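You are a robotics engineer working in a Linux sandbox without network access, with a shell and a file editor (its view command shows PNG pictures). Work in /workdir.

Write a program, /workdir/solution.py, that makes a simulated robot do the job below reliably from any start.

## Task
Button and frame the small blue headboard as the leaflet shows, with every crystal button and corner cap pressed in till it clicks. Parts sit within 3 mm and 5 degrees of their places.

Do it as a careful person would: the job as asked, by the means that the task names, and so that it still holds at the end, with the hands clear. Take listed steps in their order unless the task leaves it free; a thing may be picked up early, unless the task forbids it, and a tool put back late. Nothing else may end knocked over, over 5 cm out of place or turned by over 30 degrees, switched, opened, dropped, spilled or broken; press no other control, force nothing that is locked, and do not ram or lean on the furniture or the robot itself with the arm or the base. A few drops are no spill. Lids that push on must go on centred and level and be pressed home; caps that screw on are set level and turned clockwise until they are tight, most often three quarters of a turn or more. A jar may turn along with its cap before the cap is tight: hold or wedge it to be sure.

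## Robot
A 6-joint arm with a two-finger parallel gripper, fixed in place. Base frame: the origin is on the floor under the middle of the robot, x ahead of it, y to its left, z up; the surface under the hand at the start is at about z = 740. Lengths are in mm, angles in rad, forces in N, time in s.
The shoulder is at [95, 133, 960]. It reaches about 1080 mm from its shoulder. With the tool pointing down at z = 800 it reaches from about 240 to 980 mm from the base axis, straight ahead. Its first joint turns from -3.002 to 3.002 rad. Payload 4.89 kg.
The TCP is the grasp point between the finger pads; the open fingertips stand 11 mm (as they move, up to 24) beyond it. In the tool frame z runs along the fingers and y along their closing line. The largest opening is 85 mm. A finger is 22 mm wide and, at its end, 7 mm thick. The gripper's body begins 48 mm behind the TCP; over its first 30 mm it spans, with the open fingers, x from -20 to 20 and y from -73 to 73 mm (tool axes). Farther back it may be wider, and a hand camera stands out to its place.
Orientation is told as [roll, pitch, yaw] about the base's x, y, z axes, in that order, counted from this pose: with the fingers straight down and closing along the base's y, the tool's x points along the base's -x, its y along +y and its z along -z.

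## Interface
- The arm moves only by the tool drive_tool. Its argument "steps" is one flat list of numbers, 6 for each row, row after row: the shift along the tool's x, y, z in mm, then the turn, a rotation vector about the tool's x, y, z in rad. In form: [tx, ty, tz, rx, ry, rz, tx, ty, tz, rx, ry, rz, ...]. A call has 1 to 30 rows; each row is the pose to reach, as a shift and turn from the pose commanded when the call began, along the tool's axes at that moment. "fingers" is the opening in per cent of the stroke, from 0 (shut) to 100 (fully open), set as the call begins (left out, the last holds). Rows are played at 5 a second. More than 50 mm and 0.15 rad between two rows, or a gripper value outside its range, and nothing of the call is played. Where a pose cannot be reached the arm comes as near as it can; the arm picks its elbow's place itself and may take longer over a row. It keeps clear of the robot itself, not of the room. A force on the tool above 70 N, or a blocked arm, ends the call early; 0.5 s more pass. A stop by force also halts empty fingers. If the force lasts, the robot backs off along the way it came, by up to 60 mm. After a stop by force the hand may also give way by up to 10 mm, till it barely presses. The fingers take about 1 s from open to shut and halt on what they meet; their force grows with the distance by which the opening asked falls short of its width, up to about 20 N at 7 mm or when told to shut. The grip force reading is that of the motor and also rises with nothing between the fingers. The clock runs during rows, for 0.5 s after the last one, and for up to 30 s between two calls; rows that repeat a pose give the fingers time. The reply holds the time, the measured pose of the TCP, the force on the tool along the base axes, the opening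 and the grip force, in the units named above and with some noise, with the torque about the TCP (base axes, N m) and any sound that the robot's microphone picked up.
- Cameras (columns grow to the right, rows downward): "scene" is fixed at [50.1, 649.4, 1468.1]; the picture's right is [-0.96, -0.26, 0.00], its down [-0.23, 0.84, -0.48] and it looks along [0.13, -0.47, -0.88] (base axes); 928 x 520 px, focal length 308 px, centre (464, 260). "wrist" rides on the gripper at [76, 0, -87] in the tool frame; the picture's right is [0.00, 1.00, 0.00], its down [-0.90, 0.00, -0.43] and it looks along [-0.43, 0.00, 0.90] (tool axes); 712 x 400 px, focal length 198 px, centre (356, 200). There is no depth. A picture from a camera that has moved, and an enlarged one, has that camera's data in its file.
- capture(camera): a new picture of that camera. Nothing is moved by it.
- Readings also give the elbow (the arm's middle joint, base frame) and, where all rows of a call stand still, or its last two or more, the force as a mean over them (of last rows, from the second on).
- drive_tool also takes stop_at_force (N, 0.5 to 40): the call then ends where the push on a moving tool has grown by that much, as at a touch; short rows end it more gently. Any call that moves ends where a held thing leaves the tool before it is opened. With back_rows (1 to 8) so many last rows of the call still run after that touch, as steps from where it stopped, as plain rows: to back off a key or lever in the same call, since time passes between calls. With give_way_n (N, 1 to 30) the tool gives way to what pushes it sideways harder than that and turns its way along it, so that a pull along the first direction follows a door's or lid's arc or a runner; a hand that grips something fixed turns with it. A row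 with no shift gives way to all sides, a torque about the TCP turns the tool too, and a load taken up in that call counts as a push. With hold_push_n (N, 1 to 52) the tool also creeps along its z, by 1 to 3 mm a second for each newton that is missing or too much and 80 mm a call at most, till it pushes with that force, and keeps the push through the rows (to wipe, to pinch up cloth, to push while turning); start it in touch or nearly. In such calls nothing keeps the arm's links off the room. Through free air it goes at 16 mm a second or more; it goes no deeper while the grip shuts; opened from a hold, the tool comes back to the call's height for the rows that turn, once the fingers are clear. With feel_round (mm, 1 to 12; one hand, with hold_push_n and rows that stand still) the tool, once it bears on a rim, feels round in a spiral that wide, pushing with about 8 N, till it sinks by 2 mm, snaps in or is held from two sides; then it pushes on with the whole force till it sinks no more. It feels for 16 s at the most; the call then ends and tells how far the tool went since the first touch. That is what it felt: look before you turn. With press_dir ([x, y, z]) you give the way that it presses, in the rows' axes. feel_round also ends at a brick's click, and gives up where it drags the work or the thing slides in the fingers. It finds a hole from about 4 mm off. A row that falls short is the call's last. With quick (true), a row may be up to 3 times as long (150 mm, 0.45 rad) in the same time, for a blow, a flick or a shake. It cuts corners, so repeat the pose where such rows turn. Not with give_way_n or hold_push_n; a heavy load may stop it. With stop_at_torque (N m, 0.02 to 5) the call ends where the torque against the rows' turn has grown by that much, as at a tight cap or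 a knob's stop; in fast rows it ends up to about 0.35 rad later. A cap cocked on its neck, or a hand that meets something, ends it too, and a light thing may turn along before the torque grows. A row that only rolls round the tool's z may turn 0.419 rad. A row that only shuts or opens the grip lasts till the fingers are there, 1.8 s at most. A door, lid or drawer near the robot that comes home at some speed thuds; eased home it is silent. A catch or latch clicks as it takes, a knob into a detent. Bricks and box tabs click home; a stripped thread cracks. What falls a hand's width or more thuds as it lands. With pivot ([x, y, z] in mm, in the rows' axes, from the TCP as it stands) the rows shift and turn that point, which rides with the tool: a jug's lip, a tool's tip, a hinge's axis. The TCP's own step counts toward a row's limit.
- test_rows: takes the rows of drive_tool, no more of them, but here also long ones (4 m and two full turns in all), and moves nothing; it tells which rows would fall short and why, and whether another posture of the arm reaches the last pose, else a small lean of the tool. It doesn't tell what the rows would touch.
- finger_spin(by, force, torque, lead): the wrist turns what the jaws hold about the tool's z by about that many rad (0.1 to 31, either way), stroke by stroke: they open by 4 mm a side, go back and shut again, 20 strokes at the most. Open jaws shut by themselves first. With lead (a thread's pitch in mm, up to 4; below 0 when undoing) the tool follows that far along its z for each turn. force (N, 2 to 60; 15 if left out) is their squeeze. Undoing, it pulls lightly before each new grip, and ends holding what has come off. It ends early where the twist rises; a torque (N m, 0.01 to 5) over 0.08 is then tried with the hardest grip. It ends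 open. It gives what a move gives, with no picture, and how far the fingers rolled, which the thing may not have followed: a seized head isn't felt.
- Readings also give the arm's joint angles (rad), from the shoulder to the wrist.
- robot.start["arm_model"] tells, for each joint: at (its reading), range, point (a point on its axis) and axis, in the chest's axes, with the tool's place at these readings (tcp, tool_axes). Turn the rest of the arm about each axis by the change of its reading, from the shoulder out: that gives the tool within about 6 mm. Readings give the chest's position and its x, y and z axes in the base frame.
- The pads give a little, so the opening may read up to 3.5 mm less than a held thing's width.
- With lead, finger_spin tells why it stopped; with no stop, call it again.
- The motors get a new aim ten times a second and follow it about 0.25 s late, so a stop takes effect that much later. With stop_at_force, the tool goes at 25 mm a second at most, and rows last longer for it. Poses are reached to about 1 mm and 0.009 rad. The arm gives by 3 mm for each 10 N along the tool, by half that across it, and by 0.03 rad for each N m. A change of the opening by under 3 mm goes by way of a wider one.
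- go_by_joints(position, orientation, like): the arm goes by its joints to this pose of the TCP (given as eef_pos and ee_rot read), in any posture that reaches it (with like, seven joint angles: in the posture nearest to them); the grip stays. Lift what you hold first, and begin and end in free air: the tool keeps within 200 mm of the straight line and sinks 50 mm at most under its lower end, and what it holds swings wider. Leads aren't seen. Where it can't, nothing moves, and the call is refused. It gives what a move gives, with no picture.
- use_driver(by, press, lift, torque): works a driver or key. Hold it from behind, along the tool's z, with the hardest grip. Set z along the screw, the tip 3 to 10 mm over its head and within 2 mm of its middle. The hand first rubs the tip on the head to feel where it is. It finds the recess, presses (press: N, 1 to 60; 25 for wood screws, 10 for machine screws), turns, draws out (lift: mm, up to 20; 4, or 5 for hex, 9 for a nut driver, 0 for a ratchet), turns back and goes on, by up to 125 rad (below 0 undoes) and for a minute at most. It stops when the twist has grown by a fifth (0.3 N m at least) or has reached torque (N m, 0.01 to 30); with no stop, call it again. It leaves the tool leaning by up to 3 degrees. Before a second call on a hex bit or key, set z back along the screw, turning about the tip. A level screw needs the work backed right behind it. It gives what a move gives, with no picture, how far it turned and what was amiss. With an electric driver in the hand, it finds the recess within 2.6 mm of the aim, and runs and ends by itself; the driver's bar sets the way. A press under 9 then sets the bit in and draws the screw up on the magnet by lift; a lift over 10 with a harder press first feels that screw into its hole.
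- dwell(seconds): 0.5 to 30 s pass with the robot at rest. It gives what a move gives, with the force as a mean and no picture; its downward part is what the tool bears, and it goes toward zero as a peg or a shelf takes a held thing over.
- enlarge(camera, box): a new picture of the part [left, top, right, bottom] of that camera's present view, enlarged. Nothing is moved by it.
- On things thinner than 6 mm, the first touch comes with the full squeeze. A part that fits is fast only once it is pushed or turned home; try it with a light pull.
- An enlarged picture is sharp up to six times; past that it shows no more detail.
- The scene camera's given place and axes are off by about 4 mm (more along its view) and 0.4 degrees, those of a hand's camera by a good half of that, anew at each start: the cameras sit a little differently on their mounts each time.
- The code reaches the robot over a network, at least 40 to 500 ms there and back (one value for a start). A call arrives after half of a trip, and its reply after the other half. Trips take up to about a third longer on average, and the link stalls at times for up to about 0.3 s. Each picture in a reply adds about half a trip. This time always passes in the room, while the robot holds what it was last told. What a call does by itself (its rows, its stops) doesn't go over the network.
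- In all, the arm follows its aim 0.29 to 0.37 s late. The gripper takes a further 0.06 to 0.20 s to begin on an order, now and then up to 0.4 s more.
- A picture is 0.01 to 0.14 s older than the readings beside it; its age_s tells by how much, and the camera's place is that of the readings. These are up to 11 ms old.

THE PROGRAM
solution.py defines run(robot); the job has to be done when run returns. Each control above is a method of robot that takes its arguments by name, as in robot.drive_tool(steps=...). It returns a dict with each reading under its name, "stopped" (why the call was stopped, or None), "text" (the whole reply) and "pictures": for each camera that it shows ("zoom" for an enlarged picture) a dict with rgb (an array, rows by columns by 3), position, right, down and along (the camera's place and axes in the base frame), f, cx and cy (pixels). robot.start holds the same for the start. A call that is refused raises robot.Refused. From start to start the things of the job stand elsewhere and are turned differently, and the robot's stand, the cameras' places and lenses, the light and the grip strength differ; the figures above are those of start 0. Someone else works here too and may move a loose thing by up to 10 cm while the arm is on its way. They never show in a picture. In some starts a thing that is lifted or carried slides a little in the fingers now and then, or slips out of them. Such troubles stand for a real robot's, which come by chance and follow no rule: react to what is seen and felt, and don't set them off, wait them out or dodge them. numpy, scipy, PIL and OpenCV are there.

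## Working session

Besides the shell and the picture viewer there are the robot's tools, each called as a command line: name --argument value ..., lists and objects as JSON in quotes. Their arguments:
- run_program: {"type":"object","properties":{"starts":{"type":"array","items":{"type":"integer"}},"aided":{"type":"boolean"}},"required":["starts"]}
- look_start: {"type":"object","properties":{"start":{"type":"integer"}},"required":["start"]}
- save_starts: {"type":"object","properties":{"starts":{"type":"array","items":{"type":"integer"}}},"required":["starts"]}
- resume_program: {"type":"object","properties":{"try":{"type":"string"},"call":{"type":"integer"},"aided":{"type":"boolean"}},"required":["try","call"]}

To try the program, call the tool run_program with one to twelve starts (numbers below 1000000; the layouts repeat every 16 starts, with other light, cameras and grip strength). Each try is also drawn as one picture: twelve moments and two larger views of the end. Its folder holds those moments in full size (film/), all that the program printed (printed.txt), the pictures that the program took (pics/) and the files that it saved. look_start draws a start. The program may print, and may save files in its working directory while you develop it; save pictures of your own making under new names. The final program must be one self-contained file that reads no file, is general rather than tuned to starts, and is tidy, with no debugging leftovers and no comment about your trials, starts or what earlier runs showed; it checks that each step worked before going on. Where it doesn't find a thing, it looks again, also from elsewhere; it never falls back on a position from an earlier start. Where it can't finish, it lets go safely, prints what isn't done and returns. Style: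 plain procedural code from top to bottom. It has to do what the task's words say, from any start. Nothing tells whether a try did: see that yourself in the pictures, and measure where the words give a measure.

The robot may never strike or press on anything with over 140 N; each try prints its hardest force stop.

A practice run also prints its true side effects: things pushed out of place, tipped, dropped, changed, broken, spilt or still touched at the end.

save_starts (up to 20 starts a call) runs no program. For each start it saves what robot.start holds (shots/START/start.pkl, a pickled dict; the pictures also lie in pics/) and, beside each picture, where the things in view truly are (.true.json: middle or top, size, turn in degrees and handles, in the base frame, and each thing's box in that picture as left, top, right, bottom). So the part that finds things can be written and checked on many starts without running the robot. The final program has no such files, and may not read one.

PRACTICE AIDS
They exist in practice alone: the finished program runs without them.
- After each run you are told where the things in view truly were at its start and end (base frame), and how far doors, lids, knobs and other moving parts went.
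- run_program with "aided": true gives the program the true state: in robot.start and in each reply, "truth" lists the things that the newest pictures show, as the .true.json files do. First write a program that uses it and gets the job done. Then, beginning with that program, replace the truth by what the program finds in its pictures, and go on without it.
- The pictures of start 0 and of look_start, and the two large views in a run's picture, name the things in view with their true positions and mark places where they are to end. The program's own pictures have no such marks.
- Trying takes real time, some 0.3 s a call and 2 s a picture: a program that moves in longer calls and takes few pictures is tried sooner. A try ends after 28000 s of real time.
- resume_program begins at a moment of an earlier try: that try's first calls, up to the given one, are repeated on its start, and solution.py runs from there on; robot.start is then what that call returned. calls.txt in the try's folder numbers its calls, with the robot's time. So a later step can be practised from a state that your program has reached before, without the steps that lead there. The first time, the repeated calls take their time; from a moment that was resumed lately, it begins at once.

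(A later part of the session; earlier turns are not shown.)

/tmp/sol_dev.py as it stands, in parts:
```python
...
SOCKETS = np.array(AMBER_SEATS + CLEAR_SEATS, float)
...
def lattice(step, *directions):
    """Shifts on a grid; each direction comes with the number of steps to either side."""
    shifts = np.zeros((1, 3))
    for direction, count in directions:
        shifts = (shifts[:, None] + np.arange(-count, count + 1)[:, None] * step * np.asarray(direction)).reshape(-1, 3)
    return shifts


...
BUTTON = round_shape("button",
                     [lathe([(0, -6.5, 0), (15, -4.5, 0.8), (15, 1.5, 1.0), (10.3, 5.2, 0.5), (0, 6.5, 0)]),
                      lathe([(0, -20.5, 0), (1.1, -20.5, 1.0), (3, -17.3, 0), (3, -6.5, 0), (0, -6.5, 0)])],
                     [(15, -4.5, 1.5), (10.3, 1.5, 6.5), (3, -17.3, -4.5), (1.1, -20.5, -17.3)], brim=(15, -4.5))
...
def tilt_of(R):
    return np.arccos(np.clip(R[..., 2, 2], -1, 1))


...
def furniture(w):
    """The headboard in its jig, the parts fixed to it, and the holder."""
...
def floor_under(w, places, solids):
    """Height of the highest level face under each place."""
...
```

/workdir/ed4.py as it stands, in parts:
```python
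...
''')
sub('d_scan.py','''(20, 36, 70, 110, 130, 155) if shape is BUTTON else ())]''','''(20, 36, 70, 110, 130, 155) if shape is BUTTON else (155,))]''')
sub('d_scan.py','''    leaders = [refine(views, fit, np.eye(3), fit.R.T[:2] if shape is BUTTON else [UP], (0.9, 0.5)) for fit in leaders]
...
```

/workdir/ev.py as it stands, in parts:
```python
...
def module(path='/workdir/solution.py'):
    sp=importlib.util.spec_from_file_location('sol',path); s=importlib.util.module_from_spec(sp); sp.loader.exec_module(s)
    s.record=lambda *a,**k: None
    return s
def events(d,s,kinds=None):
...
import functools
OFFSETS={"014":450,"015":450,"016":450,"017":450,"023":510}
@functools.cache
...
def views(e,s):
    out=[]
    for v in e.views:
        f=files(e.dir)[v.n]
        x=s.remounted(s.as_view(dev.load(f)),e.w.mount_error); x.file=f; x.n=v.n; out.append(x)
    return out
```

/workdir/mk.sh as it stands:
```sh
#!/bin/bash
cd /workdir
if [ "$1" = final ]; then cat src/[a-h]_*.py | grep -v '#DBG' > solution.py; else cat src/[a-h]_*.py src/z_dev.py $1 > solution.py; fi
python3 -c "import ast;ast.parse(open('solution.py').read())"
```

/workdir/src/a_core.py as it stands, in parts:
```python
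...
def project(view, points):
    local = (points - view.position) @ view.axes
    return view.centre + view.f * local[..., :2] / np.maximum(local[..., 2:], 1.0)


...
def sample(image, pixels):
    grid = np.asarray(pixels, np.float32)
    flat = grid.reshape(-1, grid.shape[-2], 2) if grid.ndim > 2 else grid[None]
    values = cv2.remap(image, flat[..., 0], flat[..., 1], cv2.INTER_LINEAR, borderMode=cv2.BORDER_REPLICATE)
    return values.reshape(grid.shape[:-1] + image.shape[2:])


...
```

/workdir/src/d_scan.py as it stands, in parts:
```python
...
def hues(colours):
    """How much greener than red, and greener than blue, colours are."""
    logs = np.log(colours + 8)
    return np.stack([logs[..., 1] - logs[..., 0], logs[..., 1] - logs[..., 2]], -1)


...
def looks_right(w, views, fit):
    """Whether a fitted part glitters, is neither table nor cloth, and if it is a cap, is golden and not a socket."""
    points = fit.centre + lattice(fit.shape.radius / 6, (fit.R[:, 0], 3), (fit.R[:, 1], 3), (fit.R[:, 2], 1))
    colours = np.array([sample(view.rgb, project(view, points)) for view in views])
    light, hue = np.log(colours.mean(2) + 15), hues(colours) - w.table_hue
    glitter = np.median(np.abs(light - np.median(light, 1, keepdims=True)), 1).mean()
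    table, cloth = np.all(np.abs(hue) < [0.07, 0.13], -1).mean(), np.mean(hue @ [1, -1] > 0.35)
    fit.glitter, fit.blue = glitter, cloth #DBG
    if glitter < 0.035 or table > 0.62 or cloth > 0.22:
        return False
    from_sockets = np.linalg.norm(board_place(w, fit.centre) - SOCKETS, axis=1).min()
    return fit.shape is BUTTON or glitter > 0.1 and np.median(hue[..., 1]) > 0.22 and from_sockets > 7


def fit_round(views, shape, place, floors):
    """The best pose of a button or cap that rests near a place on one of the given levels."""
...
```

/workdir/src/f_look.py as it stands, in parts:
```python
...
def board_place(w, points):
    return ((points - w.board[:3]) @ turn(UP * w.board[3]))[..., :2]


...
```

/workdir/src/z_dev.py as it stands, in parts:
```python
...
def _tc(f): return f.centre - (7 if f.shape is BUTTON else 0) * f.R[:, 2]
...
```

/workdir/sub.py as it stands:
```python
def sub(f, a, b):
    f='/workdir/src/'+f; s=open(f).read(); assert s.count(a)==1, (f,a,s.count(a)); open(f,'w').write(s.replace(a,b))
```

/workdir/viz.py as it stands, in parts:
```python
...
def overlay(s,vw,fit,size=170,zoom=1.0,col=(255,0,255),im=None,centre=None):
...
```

```bash
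cd /workdir && cat src/f_look.py src/c_edges.py src/z_dev.py
```

```text
# ---------------------------------------------------------------- looking for the parts

def search_grid(w, middle, half):
    """A grid along the headboard's axes, and which of its places lie on the table and off the leaflet."""
    grid = middle + np.dstack(np.meshgrid(*[np.arange(-reach, reach + 1, 2.5) for reach in half]))
    places = on_board(w.board, grid, -SOCKET_HEIGHT)
    searched = np.all((grid > w.table_low - 25) & (grid < w.table_high + 25), -1)
    for piece in leaflet_solids(w) if w.leaflet else []:
        searched &= distance_to(piece, places + UP * 12) > 4
    return places, searched


def board_place(w, points):
    return ((points - w.board[:3]) @ turn(UP * w.board[3]))[..., :2]


def survey(w):
    """Look over the whole table, each time from other places. List what lies on it, and where more may lie."""
    away, views = w.board[3] + np.pi / 2, []
    shift = [(0, 0), (70, 35), (-70, -20), (35, 70)][w.surveys % 4]
    w.surveys += 1
    sweep = 1 if board_place(w, w.p)[0] < 0 else -1
    for v, end, count in ((-150, 520, 6), (15, -520, 5), (175, 520, 6)):
        for u in np.linspace(-end, end, count) * sweep:
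            views += look_from(w, on_board(w.board, np.add((u, v), shift), -SOCKET_HEIGHT), 400, 2.7, away)
    if len(views) < 4:
        raise Trouble("the table cannot be looked over")
    record('survey', w, views=views) #DBG
    if w.table_low is None:
        find_table(w, views)
    w.holder = find_holder(w, views) or w.holder
    w.leaflet = w.leaflet or find_leaflet(w, views)
    w.loose = find_rails(w, views)
    middle, half = (w.table_low + w.table_high) / 2, (w.table_high - w.table_low) / 2
    w.loose += find_round_parts(w, views, *search_grid(w, middle, half + 25), 45)
    doubtful = [part.centre for part in w.loose if part.shape.drums and 0.38 < part.match < 0.7]
    hints = w.slips[-1:] + doubtful + odd_places(w, views, *search_grid(w, middle, half - 20))
    w.hints = sorted(hints, key=lambda place: misses_at(w, place))[:8]
    for part in w.loose:
        part.checked = False
    report_survey(w) #DBG


def look_at_rail(w, part):
    """A rail as it lies now, from views of its two ends and its middle; None where it is gone."""
    yaw, views = w.board[3] + np.pi / 2 + wrap(bearing(part.R[:, 0]) - w.board[3] - np.pi / 2, np.pi), []
    for along, side in ((-1, 0), (0, 70 * np.sign((w.arm.base - part.centre) @ heading(yaw + np.pi / 2))), (1, 0)):
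        views += look_from(w, part.centre + heading(yaw) * along * (part.shape.radius - 45), 230, 2.5, yaw, side)
    record('rail', w, part=part, views=views) #DBG
    if not views:
        return None
    fit = fit_rail(w, views, rail_guesses(w, views, [part.shape], part.centre, yaw, w.loose) + [part], w.loose)
    if fit:
        fit.checked = True
        w.loose.append(fit)
    report_look(w, part, [fit] if fit else []) #DBG
    return fit


def look_around(w, place, count=3):
    """List anew the buttons and caps around a place, from so many views near by."""
    yaw = w.board[3] + np.pi / 2 + (0, 1.2, -1.2)[misses_at(w, place) % 3]
    views = []
    for swing, side in ((0, -65), (0, 65), (0.9, 70)):
        if len(views) < count:
            views += look_from(w, place, 200, 3, yaw + swing, side)
    if len(views) < 2:
        return []
    record('look', w, part=SimpleNamespace(centre=place), views=views) #DBG
    places, searched = search_grid(w, board_place(w, place), (50, 50))
    searched &= np.linalg.norm((places - place)[..., :2], axis=-1) < 50
    found = find_round_parts(w, views, places, searched, 6)
    for fit in found:
        fit.checked = True

    def seen_anew(other):
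        return other.shape.drums and (np.linalg.norm((other.centre - place)[:2]) <= 44
                                      or any(np.linalg.norm(other.centre - fit.centre) <= 17 for fit in found))

    w.loose = [other for other in w.loose if not seen_anew(other)] + found
    report_look(w, SimpleNamespace(centre=place), found) #DBG
    return found


def look_closely(w, part):
    """Look at a listed part from near by. Gives the part as it lies now, or None where it is gone."""
    w.loose = [other for other in w.loose if other is not part]
    if not part.shape.drums:
        return look_at_rail(w, part)
    found = look_around(w, part.centre, 3 if part.R[2, 2] < 0.95 or part.match < 0.5 else 2)
    found = [fit for fit in found if np.linalg.norm((fit.centre - part.centre)[:2]) < 30]
    if not found:
        note_miss(w, part.centre)
    return min(found, key=lambda fit: np.linalg.norm(fit.centre - part.centre), default=None)


def misses_at(w, place):
    return sum(np.linalg.norm((miss.place - place)[:2]) < 20 for miss in w.missed)


def note_miss(w, place, R=None):
    w.missed.append(SimpleNamespace(place=place, R=R))

# ---------------------------------------------------------------- fitting shapes to the edges in pictures
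# A shape is a table of edge pieces: place, direction times length, the normals of the two faces that meet there,
# and how plainly it shows as a crease (0: only where it is the outline).

def straight_edge(start, end, face, other_face, crease=1.0, spacing=6.0):
    start, end = np.array(start, float), np.array(end, float)
    count = int(np.ceil(np.linalg.norm(end - start) / spacing))
    piece = (end - start) / count
    faces = unit(np.array([face, other_face], float)).ravel()
    return np.array([np.r_[start + piece * (k + 0.5), piece, faces, crease] for k in range(count)])


def round_edge(middle, radius, face, other_face, crease=1.0, count=28):
    """A level circle; the faces' normals are given as (outward, upward)."""
    return np.array([np.r_[middle + radius * out, np.cross(UP, out) * 2 * np.pi * radius / count,
                           out * face[0] + UP * face[1], out * other_face[0] + UP * other_face[1], crease]
                     for out in heading(np.arange(count) * 2 * np.pi / count)])


def lathe(profile, count=24):
    """Edges of a convex round body whose profile lists radius, height and crease from the bottom up."""
    profile = np.array(profile, float)
    faces = unit(np.diff(profile[:, 1::-1], axis=0) * [1, -1])
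    edges = [round_edge(UP * height, radius, below, above, crease, int(np.clip(radius * 1.7, 6, 26)))
             for (radius, height, crease), below, above in zip(profile[1:-1], faces, faces[1:])]
    for low, high, face in zip(profile[1:-2], profile[2:-1], faces[1:]):
        for angle in np.arange(count) * 2 * np.pi / count:
            sides = heading([angle - np.pi / count, angle + np.pi / count]) * face[0] + UP * face[1]
            edges.append(straight_edge(heading(angle) * low[0] + UP * low[1], heading(angle) * high[0] + UP * high[1],
                                       *sides, crease=0.0, spacing=3.0))
    return np.vstack(edges)


def edge_map(view, distance, spread):
    """Edge directions (as doubled angles) weighted by how much they stand out, smeared by spread mm."""
    scale = view.f / distance
    blur, smear = round(float(np.clip(0.35 * scale, 0.7, 2.2)), 1), round(spread * scale * 2) / 2
    cache = vars(view).setdefault("edge_maps", {})
    if (blur, 0) not in cache:
        image = np.log(view.rgb + 20)
        image = cv2.GaussianBlur(2.0 * image - image.mean(2, keepdims=True), (0, 0), blur)
        slope = (cv2.Scharr(image, -1, 1, 0) + 1j * cv2.Scharr(image, -1, 0, 1)) * (blur / 32)
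        doubled = (slope ** 2).mean(2)
        strength = np.sqrt(np.abs(doubled)).astype(np.float32) + 1e-6
        field = doubled / strength / np.maximum(strength, 1.1 * cv2.GaussianBlur(strength, (0, 0), 2 * blur) + 0.02)
        cache[blur, 0] = np.dstack([field.real, field.imag]).astype(np.float32)
    if (blur, smear) not in cache:
        for old in [key for key in cache if key[1]][:-2]:
            del cache[old]
        gain = np.float32(np.hypot(1, smear / blur / 1.3))
        cache[blur, smear] = cv2.GaussianBlur(cache[blur, 0], (0, 0), smear) * gain
    return cache[blur, smear]


def visible_edges(view, shape, centre, R):
    """Camera coordinates, doubled normal angles and lengths of the edge pieces that a view shows."""
    eye = (view.position - centre) @ R
    sight = eye - shape.edges[:, :3]
    facing = [np.einsum("ij,ij->i", unit(sight), shape.edges[:, at:at + 3]) for at in (6, 9)]
    plain = facing[0] > 0 if shape.drums else np.clip(4 * np.minimum(*facing) - 0.4, 0, 1)
    weight = np.where(facing[0] * facing[1] < 0, 1.0, plain * shape.edges[:, 12])
    if shape.brim:
        radius, height = shape.brim
        rise = (height - shape.edges[:, 2]) / np.maximum(sight[:, 2], 1e-3)
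        weight *= (rise < 1e-6) | (np.hypot(*(shape.edges[:, :2].T + sight[:, :2].T * rise)) > radius)
    edges = shape.edges[weight > 0]
    local = (centre + edges[:, :3] @ R.T - view.position) @ view.axes
    along = edges[:, 3:6] @ R.T @ view.axes
    along = (along[:, :2] - local[:, :2] * along[:, 2:] / local[:, 2:]) @ [1, 1j]
    normal = -(along / (np.abs(along) + 1e-9)) ** 2
    return local, np.stack([normal.real, normal.imag], 1), np.abs(along) * weight[weight > 0]


def edge_scores(views, shape, centre, R, shifts, spread):
    """For each shift of a posed shape, the length of its edges that the views bear out, and their whole length.
    A round part must be borne out all round, so what only one direction of edges gives does not count."""
    found, whole = np.zeros(len(shifts)), 1e-6
    for view in views:
        local, normal, length = visible_edges(view, shape, centre, R)
        inside = in_picture(view, view.centre + view.f * local[:, :2] / np.maximum(local[:, 2:], 1), 0)
        local, normal, length = local[inside].astype(np.float32), normal[inside], length[inside]
        if length.sum() > 1:
            x, y, z = map(np.add.outer, (shifts @ view.axes).T.astype(np.float32), local.T)
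            scale = np.float32(view.f) / z
            columns, rows = x * scale + np.float32(view.centre[0]), y * scale + np.float32(view.centre[1])
            field = edge_map(view, 25 * np.ceil(np.linalg.norm(centre - view.position) / 25), spread)
            values = cv2.remap(field, columns, rows, cv2.INTER_LINEAR).reshape(len(shifts), -1)
            usual = length @ normal / length.sum()
            weights = np.c_[np.ones(len(normal)), (normal - usual) / (1.1 - np.hypot(*usual))] * length[:, None]
            sums = values @ (normal[:, :, None] * weights[:, None]).reshape(-1, 3).astype(np.float32)
            found += sums[:, 0] - bool(shape.drums) * 0.8 * np.hypot(sums[:, 1], sums[:, 2])
            whole += length.sum()
    return found, whole


def lattice(step, *directions):
    """Shifts on a grid; each direction comes with the number of steps to either side."""
    shifts = np.zeros((1, 3))
    for direction, count in directions:
        shifts = (shifts[:, None] + np.arange(-count, count + 1)[:, None] * step * np.asarray(direction)).reshape(-1, 3)
    return shifts


def best_shift(views, shape, centre, R, shifts, spread):
    found, whole = edge_scores(views, shape, centre, R, shifts, spread)
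    return SimpleNamespace(shape=shape, centre=centre + shifts[found.argmax()], R=R, match=found.max() / whole,
                           evidence=(found.max() - 0.2 * whole) / len(views))


def best_first(fits):
    return sorted(fits, key=lambda fit: -fit.match)


def refine(views, fit, slides, swings, steps=(1.2, 0.6, 0.3)):
    """Climb to the pose that the edges bear out best, sliding along and turning about the given directions."""
    for step in steps:
        shifts = lattice(step, *[(direction, 1) for direction in slides])
        spread = step * (step > 0.4) * 0.7
        fit = best_shift(views, fit.shape, fit.centre, fit.R, shifts, spread)
        turns = [turn(sign * 1.3 * step / fit.shape.radius * np.asarray(swing)) for swing in swings for sign in (-1, 1)]
        for _ in range(6):
            tries = [best_shift(views, fit.shape, fit.centre, T @ fit.R, shifts, spread) for T in turns + [np.eye(3)]]
            best = max(tries, key=lambda tried: tried.evidence)
            if best.evidence < fit.evidence + 1e-3:
                break
            fit = best
    return fit


# ---------------------------------------------------------------- the parts

def round_shape(name, edges, drums, brim=None):
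    """Drums are the solid pieces: radius, bottom and top. The origin lies where the fingers hold the part."""
    return SimpleNamespace(name=name, edges=np.vstack(edges), drums=drums, brim=brim,
                           radius=drums[0][0], width=2 * drums[0][0], foot=-min(drum[1] for drum in drums))


BUTTON = round_shape("button",
                     [lathe([(0, -6.5, 0), (15, -4.5, 0.8), (15, 1.5, 1.0), (10.3, 5.2, 0.5), (0, 6.5, 0)]),
                      lathe([(0, -20.5, 0), (1.1, -20.5, 1.0), (3, -17.3, 0), (3, -6.5, 0), (0, -6.5, 0)])],
                     [(15, -4.5, 1.5), (10.3, 1.5, 6.5), (3, -17.3, -4.5), (1.1, -20.5, -17.3)], brim=(15, -4.5))
CAP = round_shape("cap",
                  [lathe([(0, -8.5, 0), (10.8, -8.5, 1.0), (10.8, 1.5, 0.6),
                          (10, 4.1, 0), (7.6, 6.4, 0), (4, 8, 0), (0, 8.5, 0)]),
                   round_edge(UP * -8.5, 4.5, (0, -1), (0, -1), 2.0, 12)],
                  [(11, -8.5, 2.5), (7, 2.5, 8.5)])


def depth_below(shape, axis):
    """How far a round part, or a level rail, reaches below its origin."""
    level = np.sqrt(max(0.0, 1 - axis[2] ** 2))
    if not shape.drums:
        return 14 * level + 12 * abs(axis[2])
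    return max(radius * level - end * axis[2] for radius, *ends in shape.drums for end in ends)


def tipped(tilt, azimuth):
    return turn(UP * azimuth) @ turn([0.0, tilt, 0.0])


def tilt_of(R):
    return np.arccos(np.clip(R[..., 2, 2], -1, 1))


import time as _time, pickle as _pickle
_truth = {}
_t0 = _time.time()
def note(*a):
    print(*[str(x).replace('np.float64','') for x in a], flush=True)
class _Spy:
    def __init__(s, robot): s.r = robot; s.start = robot.start; s.Refused = robot.Refused; s.n = 0
    def __getattr__(s, name):
        f = getattr(s.r, name)
        def call(**k):
            r = f(**k); s.n += 1
            if r.get('truth'):
                _truth['now'] = r['truth']; _truth.setdefault('all', []).extend(r['truth'])
            t = r['text']
            if 'heard' in t and 'snap' not in t: note('   HEARD', [l for l in t.split('\n') if 'heard' in l])
            if r['stopped'] and 'as much as was asked' not in r['stopped']: note('   STOP', s.n, r['stopped'][:100])
            return r
        return call
def _tc(f): return f.centre - (7 if f.shape is BUTTON else 0) * f.R[:, 2]
def _desc(w, f, pool):
    s = '%s%s %s t%d m%.2f' % ((f.colour or '?')[:2] if f.shape is BUTTON else '', f.shape.name[:3], board_place(w, f.centre).round().astype(int), np.degrees(tilt_of(f.R)), f.match)
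    pool = [t for t in pool if any(k in t['name'] for k in ('crystal', 'cap', 'rail'))]
    if pool:
        t = min(pool[::-1], key=lambda t: np.linalg.norm(_tc(f) - t['centre'])); e = _tc(f) - t['centre']
        bad = np.linalg.norm(e) > 4 or abs(np.degrees(tilt_of(f.R)) - t['tilt']) > 12 or f.shape.name[:3] not in t['name'] or (f.colour or '') not in t['name']
        s += (' FALSE' if np.linalg.norm(e) > 15 else ' WRONG(%s t%d %s)' % (t['name'][:6], t['tilt'], e.round(1))) if bad else ' e%s' % e.round(1)
    return s
def report_survey(w):
    pool = _truth.pop('all', [])
    note('SURVEY call', w.robot.n, 'table', w.table_low, w.table_high, 'holder', w.holder and board_place(w, w.holder.centre).round(), 'leaflet', w.leaflet and board_place(w, w.leaflet.centre).round())
    note('   hints', [board_place(w, p).round() for p in w.hints])
    for f in w.loose: note('   ', _desc(w, f, pool), 'g%.2f b%.2f f%.2f' % (getattr(f, 'glitter', 0), getattr(f, 'blue', 0), getattr(f, 'free', 0)))
def report_look(w, part, found):
    pool = _truth.pop('all', [])
    note(' look', w.robot.n, board_place(w, part.centre).round(), ' | '.join(_desc(w, f, pool) for f in found))
def report_grasp(w, part, g):
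    note('  grasp', g and ('direct' if g.direct else 'aside', 'lean %d T %d open %d room %.1f' % (np.degrees(np.arccos(min(1, -g.R[2, 2]))), np.degrees(np.arccos(np.clip(-g.R[:, 2] @ part.R[:, 2], -1, 1))), g.opening, g.room)))
def report_hold(w, part, fit, view, job):
    note('  hold', w.robot.n, round(fit.match, 2), ((fit.centre - part.centre) @ w.R).round(1), np.degrees((fit.R[:, 2] - part.R[:, 2]) @ w.R).round(1), _desc(w, SimpleNamespace(**vars(fit), colour=part.colour), _truth.get('now', [])).split(' ', 1)[1])
class _P(_pickle.Pickler):
    def persistent_id(s, o):
        if isinstance(o, SimpleNamespace):
            if hasattr(o, 'rgb') and hasattr(o, 'n'): return ('view', o.n, o.truth)
            for k in ('BUTTON', 'CAP', 'LONG_RAIL', 'SHORT_RAIL', 'HOLDER', 'LEAFLET'):
                if o is globals()[k]: return ('shape', k)
def record(kind, w, **more):
    with open('events.pkl', 'ab') as f:
        _P(f).dump(dict(kind=kind, n=w.robot.n, w=SimpleNamespace(**{k: v for k, v in vars(w).items() if k not in ('robot', 'reply')}), **more))
_run = run
def run(robot):
    _run(_Spy(robot)); note('real', round(_time.time() - _t0), 'cpu', round(_time.process_time())); print(' ' * 3000 + 'end')

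def list_jobs(w): return [make_job(w, *s) for s in STEPS]
```

```bash
cd /workdir && ./mk.sh && sed -i 's/"023":510}/"023":510,"027":571}/' ev.py && ls runs | tail -20 && cat > q15.py <<'E'
import ev, viz, numpy as np, cv2, glob
np.set_printoptions(precision=2,suppress=True)
s=ev.module(); rows=[]
d=glob.glob('runs/027*')[0]
for e in list(ev.events(d,s,['look'])):
    caps=[t for t in e.truth if 'cap' in t['name'] and t['tilt']>140 and np.linalg.norm((np.array(t['centre'])-e.part.centre)[:2])<40]
    if not caps: continue
    V=ev.views(e,s); w=e.w; c=np.array(caps[0]['centre'])
    solids = s.furniture(w)
    floors=np.unique(s.floor_under(w, c + s.lattice(9, ((1, 0, 0), 1), ((0, 1, 0), 1)), solids).round())[:2]
    out=[]
    for sh in (s.BUTTON,s.CAP):
        f=s.fit_round(V,sh,c,floors); ok=s.looks_right(w,V,f)
        points = f.centre + s.lattice(f.shape.radius / 6, (f.R[:, 0], 3), (f.R[:, 1], 3), (f.R[:, 2], 1))
        colours = np.array([s.sample(v.rgb, s.project(v, points)) for v in V]); hue=s.hues(colours)-w.table_hue
        print(e.n,sh.name,floors,'tilt',round(np.degrees(s.tilt_of(f.R))),caps[0]['tilt'],'m',round(f.match,2),'ev',round(f.evidence,1),s._tc(f)-c,ok,'g',round(f.glitter,3),'cloth',round(f.blue,2),'hue',np.median(hue[...,1]).round(2))
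        out+= [viz.overlay(s,v,f,200,1.5) for v in V[:3]]
    while len(out)<6: out.append(np.zeros_like(out[0]))
    rows.append(np.hstack(out))
cv2.imwrite('o.png',np.vstack(rows)[...,::-1])
E
python3 q15.py
```

```text
021_start102
021_start103
021_start104
021_start105
021_start106
021_start107
022_start105
022_start107
022_start108
022_start109
022_start110
022_start111
023_start107
024_start107
025_start110
026_start112
026_start117
026_start122
026_start127
027_start108
432 button [770. 776.] tilt 37 159 m 0.46 ev 42.6 [-3.78 -1.27  0.81] True g 0.058 cloth 0.06 hue 0.72
432 cap [770. 776.] tilt 158 159 m 0.94 ev 131.4 [-0.1  -0.9  -0.14] False g 0.034 cloth 0.0 hue 0.73
506 button [770. 776.] tilt 28 159 m 0.39 ev 33.8 [ 7.24 -0.35  1.63] True g 0.056 cloth 0.05 hue 0.72
506 cap [770. 776.] tilt 160 159 m 0.95 ev 128.8 [ 0.6  -0.9  -0.64] False g 0.064 cloth 0.0 hue 0.71
573 button [770. 776.] tilt 165 159 m 0.42 ev 37.2 [-3.22  0.08  4.56] True g 0.093 cloth 0.06 hue 0.68
573 cap [770. 776.] tilt 161 159 m 0.92 ev 127.1 [-0.4  -0.7  -0.14] False g 0.059 cloth 0.0 hue 0.72
680 button [770. 776.] tilt 36 159 m 0.44 ev 39.9 [-4.03 -1.13  0.3 ] True g 0.076 cloth 0.06 hue 0.74
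680 cap [770. 776.] tilt 158 159 m 0.92 ev 128.6 [ 0.   -1.4  -0.64] False g 0.034 cloth 0.0 hue 0.75
749 button [770. 776.] tilt 28 159 m 0.38 ev 30.4 [ 7.28 -0.48  2.05] True g 0.061 cloth 0.05 hue 0.71
749 cap [770. 776.] tilt 158 159 m 0.97 ev 131.3 [ 0.   -1.    0.36] False g 0.06 cloth 0.0 hue 0.71
```

View /workdir/o.png

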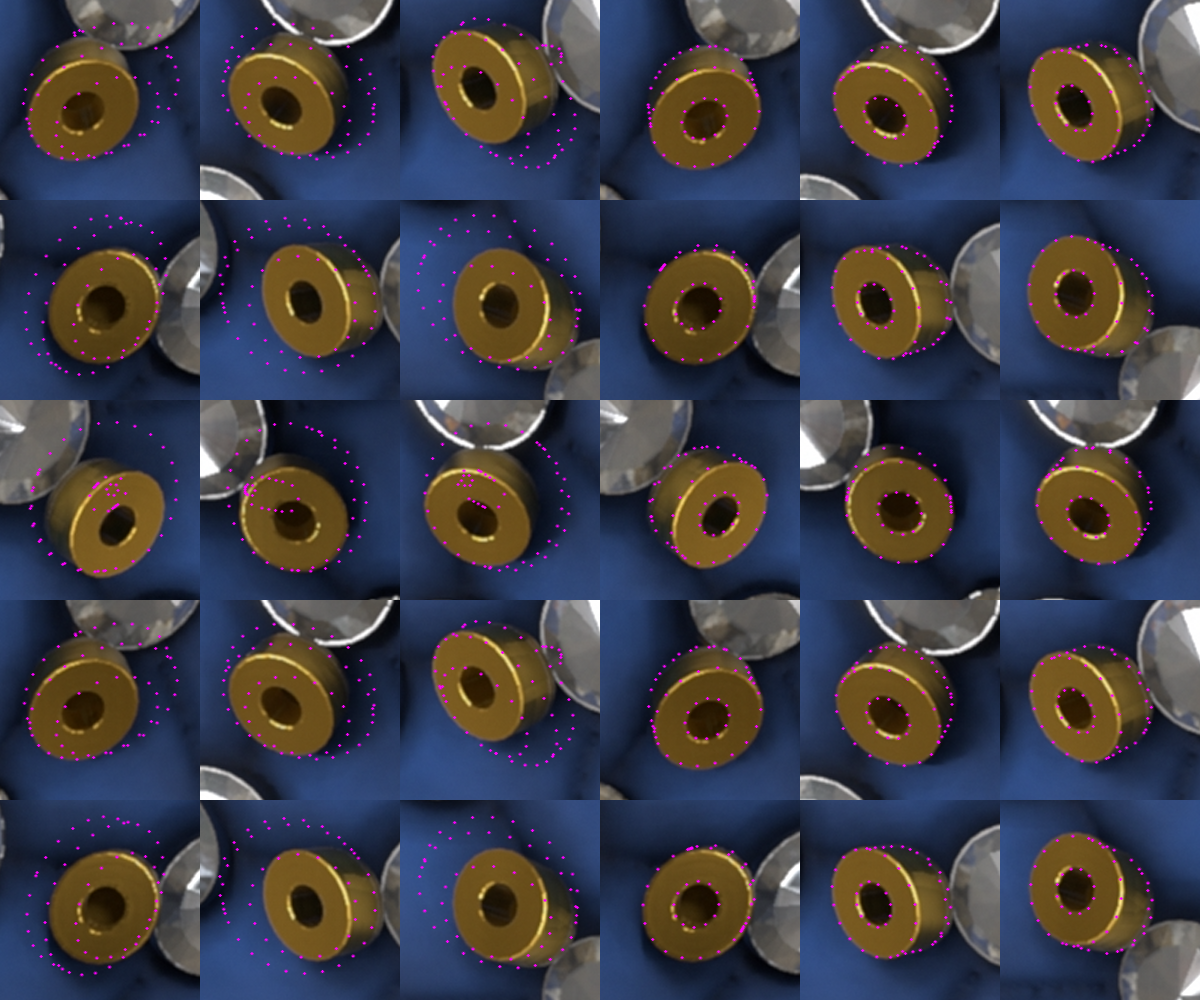

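```bash
cd /workdir && cat > e1.py <<'E'
from sub import sub
sub('d_scan.py','''    """Whether a fitted part glitters, is neither table nor cloth, and if it is a cap, is golden and not a socket."""''',
'''    """Whether a fitted part glitters, is neither table nor cloth, and if it is a cap, is golden and not a socket.
    The flat underside of a cap does not glitter; its outline and hole have to show plainly instead."""''')
sub('d_scan.py','''    if glitter < 0.035 or table > 0.62 or cloth > 0.22:
        return False
    from_sockets = np.linalg.norm(board_place(w, fit.centre) - SOCKETS, axis=1).min()
    return fit.shape is BUTTON or glitter > 0.1 and np.median(hue[..., 1]) > 0.22 and from_sockets > 7
''','''    if table > 0.62 or cloth > 0.22:
        return False
    if fit.shape is BUTTON:
        return glitter > 0.035
    upturned = fit.R[2, 2] < -0.5 and fit.match > 0.6
    from_sockets = np.linalg.norm(board_place(w, fit.centre) - SOCKETS, axis=1).min()
    return (glitter > 0.1 or upturned) and np.median(hue[..., 1]) > 0.22 and from_sockets > 7
''')
E
python3 e1.py && ./mk.sh && python3 q15.py; cat bs.py; cat bl.py
```

```text
432 button [770. 776.] tilt 37 159 m 0.46 ev 42.6 [-3.78 -1.27  0.81] True g 0.058 cloth 0.06 hue 0.72
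432 cap [770. 776.] tilt 158 159 m 0.94 ev 131.4 [-0.1  -0.9  -0.14] True g 0.034 cloth 0.0 hue 0.73
506 button [770. 776.] tilt 28 159 m 0.39 ev 33.8 [ 7.24 -0.35  1.63] True g 0.056 cloth 0.05 hue 0.72
506 cap [770. 776.] tilt 160 159 m 0.95 ev 128.8 [ 0.6  -0.9  -0.64] True g 0.064 cloth 0.0 hue 0.71
573 button [770. 776.] tilt 165 159 m 0.42 ev 37.2 [-3.22  0.08  4.56] True g 0.093 cloth 0.06 hue 0.68
573 cap [770. 776.] tilt 161 159 m 0.92 ev 127.1 [-0.4  -0.7  -0.14] True g 0.059 cloth 0.0 hue 0.72
680 button [770. 776.] tilt 36 159 m 0.44 ev 39.9 [-4.03 -1.13  0.3 ] True g 0.076 cloth 0.06 hue 0.74
680 cap [770. 776.] tilt 158 159 m 0.92 ev 128.6 [ 0.   -1.4  -0.64] True g 0.034 cloth 0.0 hue 0.75
749 button [770. 776.] tilt 28 159 m 0.38 ev 30.4 [ 7.28 -0.48  2.05] True g 0.061 cloth 0.05 hue 0.71
749 cap [770. 776.] tilt 158 159 m 0.97 ev 131.3 [ 0.   -1.    0.36] True g 0.06 cloth 0.0 hue 0.71
import ev, dev, viz, numpy as np, sys, time, glob, resource
np.set_printoptions(precision=1,suppress=True)
s=ev.module()
for d in sys.argv[1:]:
  for e in list(ev.events(d,s,['survey'])):
    V=ev.views(e,s); w=e.w; t0=time.process_time()
    it=iter(V); s.look_from=lambda *a: [v for v in [next(it,None)] if v]; s.report_survey=lambda w:None
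    s.survey(w)
    print(d,e.n,len(V),'t',round(time.process_time()-t0),'MB',resource.getrusage(0).ru_maxrss//1000)
    F=w.loose
    for f in F:
        r=s._desc(w,f,e.truth)
        if 'WRONG' in r or 'FALSE' in r and not (f.shape is s.CAP and f.match>0.8): print('    ',r,'g%.2f'%getattr(f,'glitter',0))
    for t in e.truth:
        c=np.array(t['centre'])
        if min(np.linalg.norm(s._tc(f)-c) for f in F+w.fixed)>10: print('  MISSED',t['name'],s.board_place(w,c).round(),t['tilt'])
    del V,it
import ev, dev, viz, numpy as np, sys, glob, time
np.set_printoptions(precision=1,suppress=True)
s=ev.module(); half=int(sys.argv[1]); rng=np.random.default_rng(0); n=0; T=0; ms=[]; fm=[]
for d in sorted(glob.glob('runs/01[1-9]_start*'))[half::2]:
  last=None
  for e in ev.events(d,s,['look']):
    pool=[t for t in e.truth if 'rail' not in t['name'] and np.linalg.norm((t['centre']-e.part.centre)[:2])<25]
    if not pool: continue
    t=min(pool,key=lambda t:np.linalg.norm(t['centre']-e.part.centre))
    if t['tilt']<10 and rng.random()>0.12 or last==t['centre'] and rng.random()>0.2: continue
    last=t['centre']
    V=ev.views(e,s); w=e.w; part=e.part; t0=time.process_time()
    places, searched = s.search_grid(w, s.board_place(w, part.centre), (50, 50))
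    found = s.find_round_parts(w, V, places, searched & (np.linalg.norm((places - part.centre)[..., :2], axis=-1) < 50), 6)
    T+=time.process_time()-t0; n+=1
    f=min(found,key=lambda f:np.linalg.norm(f.centre-t['centre']),default=None)
    r=s._desc(w,f,[t]) if f else 'NONE WRONG'
    ms.append(f.match if f else 0)
    if 'WRONG' in r or 'FALSE' in r or f.match<0.5: print(d,e.n,r)
print(n,T/n,np.percentile(ms,[5,20,50]).round(2).tolist())
```

```bash
cd /workdir && cat src/x_r6.py src/x_resume.py && timeout 550 python3 bs.py runs/027_start108 2>&1 | grep -v '  bar' | head -60
```

```text
_drive, _rng, _drops = drive, np.random.default_rng(), []
_insert = insert
def insert(w, job):
    if _drops.count(len(w.fixed)) < 2 and len(_drops) < 7:
        _drops.append(len(w.fixed))
        p = on_board(w.board, _rng.uniform([-140, -100], [140, 100]), 45)
        travel(w, p - w.R @ w.held.offset, w.R)
        note('FORCED DROP', w.held.shape.name, board_place(w, held_part(w).centre).round(), round(held_part(w).centre[2] - w.table))
        _drive(w, [(w.p + k * heading(_rng.uniform(0, 6.3)) * 12, w.R) for k in (1, 2, 2)], opening=42)
        _drive(w, [(w.p, w.R)] * 3, opening=0)
        return holding(w)
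    return _insert(w, job)
def run(robot):
    robot = _Spy(robot)
    w = _resume(robot, '022_start108', 'look', 10)
    w.lost = True
    try:
        for job in list_jobs(w)[len(w.fixed):]:
            note('JOB', len(w.fixed), job.name, w.reply['clock'])
            fit_part(w, job); w.fixed.append(job)
    except Trouble as t: print(t)
    withdraw(w); print(' ' * 3000 + 'end')

def _load(d, kind, k):
    class U(_pickle.Unpickler):
        def persistent_load(self, p):
            return globals()[p[1]] if p[0] == 'shape' else None
    f, es = open('/workdir/runs/' + d + '/events.pkl', 'rb'), []
    while True:
        try: e = U(f).load()
        except EOFError: break
        if e['kind'] == kind: es.append(e)
    return es[k]['w']
def _resume(robot, d, kind, k):
    w = _load(d, kind, k); w.robot = robot; take_reading(w, robot.start); w.held = None; w.hints = []; w.slips = []
    for p in w.fixed + w.loose: pass
    return w
```

```bash
cd /workdir && ./mk.sh "src/x_resume.py src/x_r6.py" && python3 - <<'E'
import ev
s=ev.module()
print([e.n for e in ev.events('runs/027_start108',s,['survey'])])
E
```

```text
[34, 89, 149, 248, 341, 474, 540, 607, 666, 728]
```

resume_program --try "022_start108" --call 571 --aided true

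```text
start 108: the program ran to its end; ended at 2206 s after 771 calls; force stops 0; side effects: none; picture: runs/028_start108/film.png
truly, at the start (base frame, mm): long frame rail middle [941.0, 105.0, 752.0], turned 42.0 degrees; short frame rail middle [866.0, 180.0, 752.0], turned 45.0 degrees; long frame rail middle [1015.0, 43.0, 752.0], turned -143.0 degrees; short frame rail middle [890.0, 133.0, 752.0], turned 45.0 degrees; clear crystal button middle [544.0, 769.0, 754.0], turned -162.0 degrees; clear crystal button middle [750.0, 525.0, 754.0], turned -11.0 degrees; clear crystal button middle [301.0, 515.0, 754.0], turned -16.0 degrees; clear crystal button middle [363.0, 745.0, 754.0], turned -54.0 degrees; clear crystal button middle [294.0, 670.0, 754.0], turned 63.0 degrees; clear crystal button middle [691.0, 579.0, 754.0], turned 31.0 degrees; amber crystal button middle [317.0, 578.0, 754.0], turned -29.0 degrees; amber crystal button middle [409.0, 400.0, 754.0], turned 172.0 degrees; amber crystal button middle [612.0, 658.0, 754.0], turned -123.0 degrees; amber crystal button middle [467.0, 474.0, 754.0], turned -142.0 degrees; corner cap middle [345.0, 488.0, 748.0], turned 118.0 degrees; corner cap middle [243.0, 638.0, 748.0], turned -127.0 degrees
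truly, at the end (base frame, mm): long frame rail middle [615.0, 264.0, 764.0], turned 134.0 degrees; short frame rail middle [586.0, 453.0, 764.0], turned 44.0 degrees; long frame rail middle [774.0, 420.0, 764.0], turned 134.0 degrees; short frame rail middle [805.0, 231.0, 764.0], turned 44.0 degrees; clear crystal button middle [703.0, 255.0, 768.0], turned 152.0 degrees; clear crystal button middle [608.0, 352.0, 768.0], turned -27.0 degrees; clear crystal button middle [782.0, 332.0, 768.0], turned -45.0 degrees; clear crystal button middle [686.0, 429.0, 768.0], turned -93.0 degrees; clear crystal button middle [766.0, 269.0, 768.0], turned 16.0 degrees; clear crystal button middle [623.0, 414.0, 768.0], turned 15.0 degrees; amber crystal button middle [656.0, 303.0, 768.0], turned -77.0 degrees; amber crystal button middle [734.0, 380.0, 768.0], turned 157.0 degrees; amber crystal button middle [698.0, 717.0, 754.0], turned 7.0 degrees; amber crystal button middle [671.0, 366.0, 768.0], turned -160.0 degrees; corner cap middle [883.0, 308.0, 785.0], turned 65.0 degrees; corner cap middle [665.0, 531.0, 785.0], turned 169.0 degrees
                                                                                                                                                                                                                                                                                                                                                                                                                                                                                                                                                                                                                                                                                                                                                                                                                                                                                                                                                                                                                                                                                                                                                                                                                                                                                         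                                                                                                                                                                                                                                                                                                                                                                                                                                                                                                                                                                                                                                                                                                                                                                                                                                                                                                                                                                                                                                                                                                                                                                                                                                                                                                       end
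```

```bash
cd /workdir && grep -v '^  bar\|^    [a-z?]*\(but\|cap\|lon\|sho\)' runs/028_start108/printed.txt | cut -c1-170 | grep -v '^ *end$' | head -150
```

```text
JOB 14 cap 836.6
SURVEY call 34 table [-595. -230.] [595. 385.] holder [-335.   43.] leaflet [ 17. 221.]
   hints [array([-265.,  267.]), array([260., 365.]), array([-230.,  365.])]
 look 38 [-529. -112.] cap [-529 -113] t0 m1.04 e[-0.1 -1.1  0.5]
  grasp ('direct', 'lean 0 T 0 open 34 room 4.2')
  hover 0.96 [-0.2 -0.  -0.1]
  down [ 0.7  0.1 -0.4] [-0.5  0.3  0. ] False
  grip 21.4 [-0.3 -0.3  0.3]
FORCED DROP cap [ 51. -23.] 74
SLIPPED cap [698. 269. 833.] 0.4 None
  seated 0.26 [-1.8  1.8  6.1]
  press 14 height -9.3 [-0.2  1.   8.9] False False
SURVEY call 100 table [-595. -230.] [595. 385.] holder [-335.   43.] leaflet [ 17. 221.]
   hints [array([ 53., -48.]), array([-265.,  266.]), array([265., 310.]), array([-227.,  300.])]
 look 104 [-277. -165.] cap [-278 -164] t0 m0.99 FALSE
  grasp ('direct', 'lean 0 T 0 open 34 room 3.7')
  hover 0.96 [ 0.  -0.5  0. ]
  down [-0.8  0.1  0.3] [ 0.5  0.  -0.5] False
  grip 21.5 [0.3 0.1 0.4]
FORCED DROP cap [127. -29.] 71
SLIPPED cap [781. 247. 831.] 0.0 None
  seated 0.25 [-1.6  1.7  5.5]
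SURVEY call 160 table [-595. -230.] [595. 385.] holder [-335.   43.] leaflet [ 17. 221.]
   hints [array([126.,  -5.]), array([-265.,  266.]), array([265., 365.]), array([-223.,  365.])]
 look 164 [-355.  243.] cap [-356  243] t0 m1.07 FALSE
  grasp ('direct', 'lean 9 T 9 open 34 room 1.9')
  hover 0.97 [-0.7 -0.2 -0.3]
  down [ 0.3  0.2 -0.2] [ 0.6  0.9 -0.2] False
  grip 21.4 [0.3 0.1 0.1]
  hold 183 0.82 [-0.1 -1.3 -0.7] [0. 0. 0.] [-154 -111] t0 m0.82 FALSE
  insert (0, 0) height 0.7 stop 0.0 [0.9 3.8 3. ] False False lean 10.0
  seated 0.94 [ 0.1 -0.3  1.8]
  press 14 height -0.4 [-0.6 -0.6  0.7] True True
JOB 15 cap 1174.9
 look 202 [-351. -146.] cap [-350 -146] t0 m0.99 e[ 0.3 -1.3  1.2]
  grasp ('direct', 'lean 0 T 0 open 34 room 4.9')
  hover 0.97 [0.2 0.  0.1]
  down [-0.2  0.  -0.1] [-0.1  1.   0.2] False
  grip 21.6 [-0.2 -0.2  0.9]
FORCED DROP cap [ 27. -94.] 72
SLIPPED cap [656. 278. 830.] 0.0 None
  seated 0.28 [ 1.5 -1.5  8.2]
  press 14 height -9.3 [-0.9 -0.5  0.6] True False
SURVEY call 257 table [-595. -230.] [595. 385.] holder [-335.   43.] leaflet [ 17. 221.]
   hints [array([ 17., -72.]), array([-265.,  266.]), array([263., 340.]), array([-212.,  328.])]
 look 261 [125. -29.] cap [125 -29] t0 m0.99 FALSE | clbut [ 61 -24] t38 m0.37 WRONG(corner t24 [-2.5 -7.  -3.1])
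  grasp ('direct', 'lean 4 T 4 open 34 room 1.6')
  hover 0.69 [ 0.7 -0.3  0.3]
  down [-0.6 -1.  -2.8] [-0.2  0.9 -0.2] True
  grip 22.0 [-0.2 -0.8  0.3]
FORCED DROP cap [18. 36.] 73
SLIPPED cap [758. 345. 834.] 0.0 None
  seated 0.3 [-1.6 -0.9 -2.1]
  press 14 height -9.2 [-2.5  0.8  9.2] False False
SURVEY call 319 table [-595. -230.] [595. 385.] holder [-336.   43.] leaflet [ 17. 221.]
   hints [array([40., 48.]), array([-265.,  266.]), array([257., 365.]), array([-230.,  365.])]
 look 323 [ 57. -20.] cap [ 56 -22] t0 m0.82 WRONG(corner t24 [ 0.3 -1.8  0.1])
  grasp ('direct', 'lean 0 T 0 open 34 room 5.3')
  hover 0.67 [ 0.  -0.7  0. ]
  down [ 0.2  0.2 -0.4] [0.5 0.7 6. ] False
  grip 23.0 [ 0.7 -2.2  4.5]
  hold? 0.57 0.67
  hold 342 0.57 [-0.  -1.8  2.5] [0. 0. 0.] [ 157 -110] t0 m0.57 WRONG(corner t18 [ 1.7 -0.9 -1.9])
    sink 8.1 [ 0.3 -0.5  8.1] [-0.6 -0.4  0.7]
  insert (0, 0) height 8.1 stop 0.0 [-0.6 -0.4  0.7] True False lean 0.0
  hold? 0.53 0.76
  hold 351 0.76 [ 5.2 -1.8 -6.2] [25.2  0.   5.9] [ 159 -116] t26 m0.76 WRONG(corner t18 [-0.9 -5.5  4.2])
    sink 12.7 [ 0.3  0.4 10.6] [ 3.1 -1.1 -0.1]
    sink 10.6 [ 0.1  0.5 10.5] [ 3.9 -2.   0.7]
  insert (0, 0) height 11.5 stop 1.0 [ 3.9 -2.   0.7] True False lean 26.0
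  hold? 0.59 0.66
  hold 362 0.59 [ 1.9 -0.4 -3.9] [0. 0. 0.] [ 156 -112] t0 m0.59 WRONG(corner t27 [-0.1  2.3 11.8])
  lay [ 291. -116.] tilt 20.0 lean 6.0 drop 1.4
  laid [-0.6  0.1  6.8] [-0.3 -0.6  0.5] True
 look 374 [17. 28.] cap [16 28] t0 m0.98 FALSE
  grasp ('direct', 'lean 0 T 0 open 34 room 2.5')
  hover 0.85 [ 0.  -0.7  0. ]
  down [ 0.3 -0.4 -3.4] [0.1 0.3 1.8] True
  grip 22.3 [-0.7  0.3  1.9]
  hold 389 0.78 [ 0.  -1.4  0.7] [0. 0. 0.] [ 158 -111] t0 m0.78 FALSE
    sink 6.7 [-0.8  0.1  1.8] [-3.9  1.5  1.3]
  insert (0, 0) height 1.8 stop 0.0 [-3.9  1.5  1.3] True False lean 0.0
  seated 0.95 [0. 0. 1.]
  press 14 height -0.6 [0.2 0.4 0.8] True True
JOB 16 cap 1532.5
 look 409 [ 27. -92.] cap [ 26 -92] t0 m0.76 WRONG(corner t33 [-0.9 -1.6 -0.9])
  grasp ('direct', 'lean 15 T 15 open 34 room 2.0')
  hover 0.6 [-0.2 -0.5 -0.1]
  down [-0.2  0.3  0.5] [ 1.   0.3 -0.1] False
  grip 21.8 [ 0.2  0.1 -0.5]
FORCED DROP cap [49. 41.] 74
SLIPPED cap [752. 358. 833.] 0.0 None
  seated 0.19 [-1.1  1.1  7.4]
SURVEY call 463 table [-595. -230.] [595. 385.] holder [-335.   43.] leaflet [ 17. 221.]
   hints [array([28., 53.]), array([-265.,  266.]), array([267., 312.]), array([-230.,  308.])]
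 look 467 [ 290. -116.] cap [ 289 -116] t0 m1.07 e[-0.4 -1.  -0.2]
  grasp ('direct', 'lean 0 T 0 open 34 room 3.5')
  hover 0.94 [-0.2 -0.5 -0.1]
  down [ 0.2 -0.9 -0.3] [-0.6  0.4  0. ] False
  grip 21.7 [0.  0.  0.8]
FORCED DROP cap [33. 42.] 75
SLIPPED cap [759. 324. 832.] 0.2 None
  seated 0.19 [-1.6  1.7  5.9]
SURVEY call 521 table [-595. -230.] [595. 385.] holder [-335.   43.] leaflet [ 17. 221.]
   hints [array([56., 34.]), array([-265.,  266.]), array([265., 365.]), array([-223.,  365.]), array([-218.,  315.])]
 look 527 [  6. -30.] cap [  5 -31] t139 m0.89 e[-0.2 -1.6  0.3]
  grasp ('aside', 'lean 22 T 120 open 34 room 2.0')
  hover 0.89 [-0.2 -0.2 -0.1]
  down [-0.6  0.3  0.4] [ 0.3  0.8 -0.8] False
  grip 22.2 [1.2 0.8 0.5]
  lay [ 295. -100.] tilt 90.0 lean 31.0 drop 0.0
  laid [ 0.   0.3 -0.8] [ 0.2  0.2 -0.3] False
 look 558 [52. 19.] cap [55 18] t154 m0.99 e[-0.1 -1.5  0.3]
  grasp ('aside', 'lean 39 T 114 open 27 room 1.9')
  hover 0.71 [ 0.  -1.3 -0. ]
  down [ 0.7  0.2 -5.9] [-0.5  0.3  0.4] True
 look 571 [55. 19.] cap [56 19] t154 m0.99 e[ 0.6 -1.4 -0.1]
  grasp ('aside', 'lean 39 T 114 open 27 room 1.5')
  hover 0.9 [ 0.5 -0.3  0.2]
  down [-1.1  0.4 -6.7] [-0.1  0.4  1.2] True
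 look 590 [285. -90.] cap [286 -91] t89 m0.71 e[-0.4 -1.6  0.2]
  grasp ('direct', 'lean 55 T 35 open 34 room 3.0')
  hover 0.81 [-0.4 -0.7 -0.2]
  down [ 0.3 -0.3 -0.1] [ 0.   0.1 -0.1] False
  grip 21.8 [-0.2  0.5 -0.5]
  hold 609 0.75 [-0.5 -0.4 -0.7] [0. 0. 0.] [154 112] t0 m0.75 e[ 0.2 -0.6 -0.6]
  lay [291. -76.] tilt 20.0 lean 15.0 drop 0.0
  laid [-0.6  0.3 -0.8] [0.8 1.5 0.3] False
 look 621 [284. -70.] cap [288 -72] t0 m1.07 e[ 0.1 -1.6  1. ]
  grasp ('direct', 'lean 0 T 0 open 34 room 4.7')
  hover 0.93 [-0.  -0.5  0. ]
  down [-0.  -1.1  0.5] [0.4 0.2 1. ] False
  grip 21.5 [-0.6  0.1 -0.5]
  hold? 0.69 0.79
  hold 637 0.69 [ 0.   0.3 -0.1] [0. 0. 0.] [157 113] t0 m0.69 e[ 0.6 -1.3  0.8]
    sink 6.0 [0.3 0.4 2.4] [ 1.4 -1.4  4. ]
  insert (0, 0) height 2.4 stop 0.0 [ 1.4 -1.4  4. ] False False lean 0.0
  seated 0.92 [0.2 0.1 2.6]
  press 14 height -0.4 [ 0.5 -0.8  1.4] True True
JOB 17 cap 1987.8
 look 659 [55. 18.] cap [55 19] t155 m1.02 e[ 0.1 -0.7  0.4]
  grasp ('aside', 'lean 20 T 135 open 27 room 2.0')
  hover 0.86 [-0.2  0.2 -0.1]
  down [-0.  -1.  -0.7] [-0.7  0.5  0.4] True
  grip 21.8 [ 0.  -0.8  0.6]
  lay [291. -76.] tilt 90.0 lean 45.0 drop 0.0
  laid [-0.4  0.2  0.6] [1.3 0.2 0.3] False
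 look 684 [305. -90.] cap [300 -92] t0 m0.74 WRONG(corner t85 [-0.4  0.2 -0.9])
  grasp ('direct', 'lean 0 T 0 open 34 room 5.8')
  hover 0.68 [-1.1 -0.5 -0.5]
```

```bash
cd /workdir && grep -v '^  bar\|^    [a-z?]*\(but\|cap\|lon\|sho\)' runs/028_start108/printed.txt | cut -c1-170 | grep -v '^ *end$' | tail -n +151; cat ends.py; ls runs/028_start108
```

```text
  down [-0.4 -0.1 -0. ] [-0.4 -0.9  0. ] False
  grip 21.4 [ 0.   0.  -0.2]
FORCED DROP cap [ 75. -50.] 73
SLIPPED cap [695. 270. 832.] 0.0 None
  seated 0.22 [ 1.1 -0.   0.5]
SURVEY call 739 table [-595. -230.] [595. 385.] holder [-335.   43.] leaflet [ 17. 221.]
   hints [array([ 49., -49.]), array([-264.,  266.]), array([265., 348.]), array([-212.,  328.])]
 look 743 [ 76. -80.] cap [ 76 -81] t0 m0.92 e[-0.4 -0.8  2. ]
  grasp ('direct', 'lean 0 T 0 open 34 room 2.5')
  hover 0.66 [ 0.2 -0.5  0.1]
  down [-0.5  0.1 -2.7] [-0.4  0.1 -0.4] True
  grip 22.0 [0.3 0.1 0.9]
  hold 758 0.83 [-0.  -1.1  2.1] [0. 0. 0.] [-153  111] t0 m0.83 e[-0.1 -1.9 -0.8]
  insert (0, 0) height 0.8 stop 0.0 [0.5 0.  2. ] False False lean 0.0
  seated 0.93 [0.  0.  1.8]
  press 14 height -0.5 [-0.6  0.5  1.6] True True
                                                                                                                                                                          
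import sys,glob,json,cv2,numpy as np
tiles=[]
for d in sys.argv[1:]:
    im=cv2.imread(sorted(glob.glob(d+'/film/*.png'))[-1])
    b=im.astype(float)+4
    m=((b[...,0]>1.5*b[...,2])&(b[...,0]>1.2*b[...,1])).astype(np.uint8)
    m=cv2.morphologyEx(m,cv2.MORPH_CLOSE,np.ones((15,15)))
    n,l,s,c=cv2.connectedComponentsWithStats(m); k=1+s[1:,4].argmax(); x,y=c[k]
    r=int(max(s[k,2],s[k,3])*0.85)
    t=cv2.getRectSubPix(im,(2*r,2*r),(float(x),float(y)))
    t=cv2.resize(t,(440,440),interpolation=cv2.INTER_CUBIC)
    cv2.putText(t,d.split('start')[-1],(5,25),0,0.8,(0,0,255),2); tiles.append(t)
while len(tiles)%3: tiles.append(np.zeros_like(tiles[0]))
cv2.imwrite('ends.png',np.vstack([np.hstack(tiles[i:i+3]) for i in range(0,len(tiles),3)]))
print(im.shape)
calls.txt
events.pkl
film
film.png
pics
printed.txt
solution.py
```

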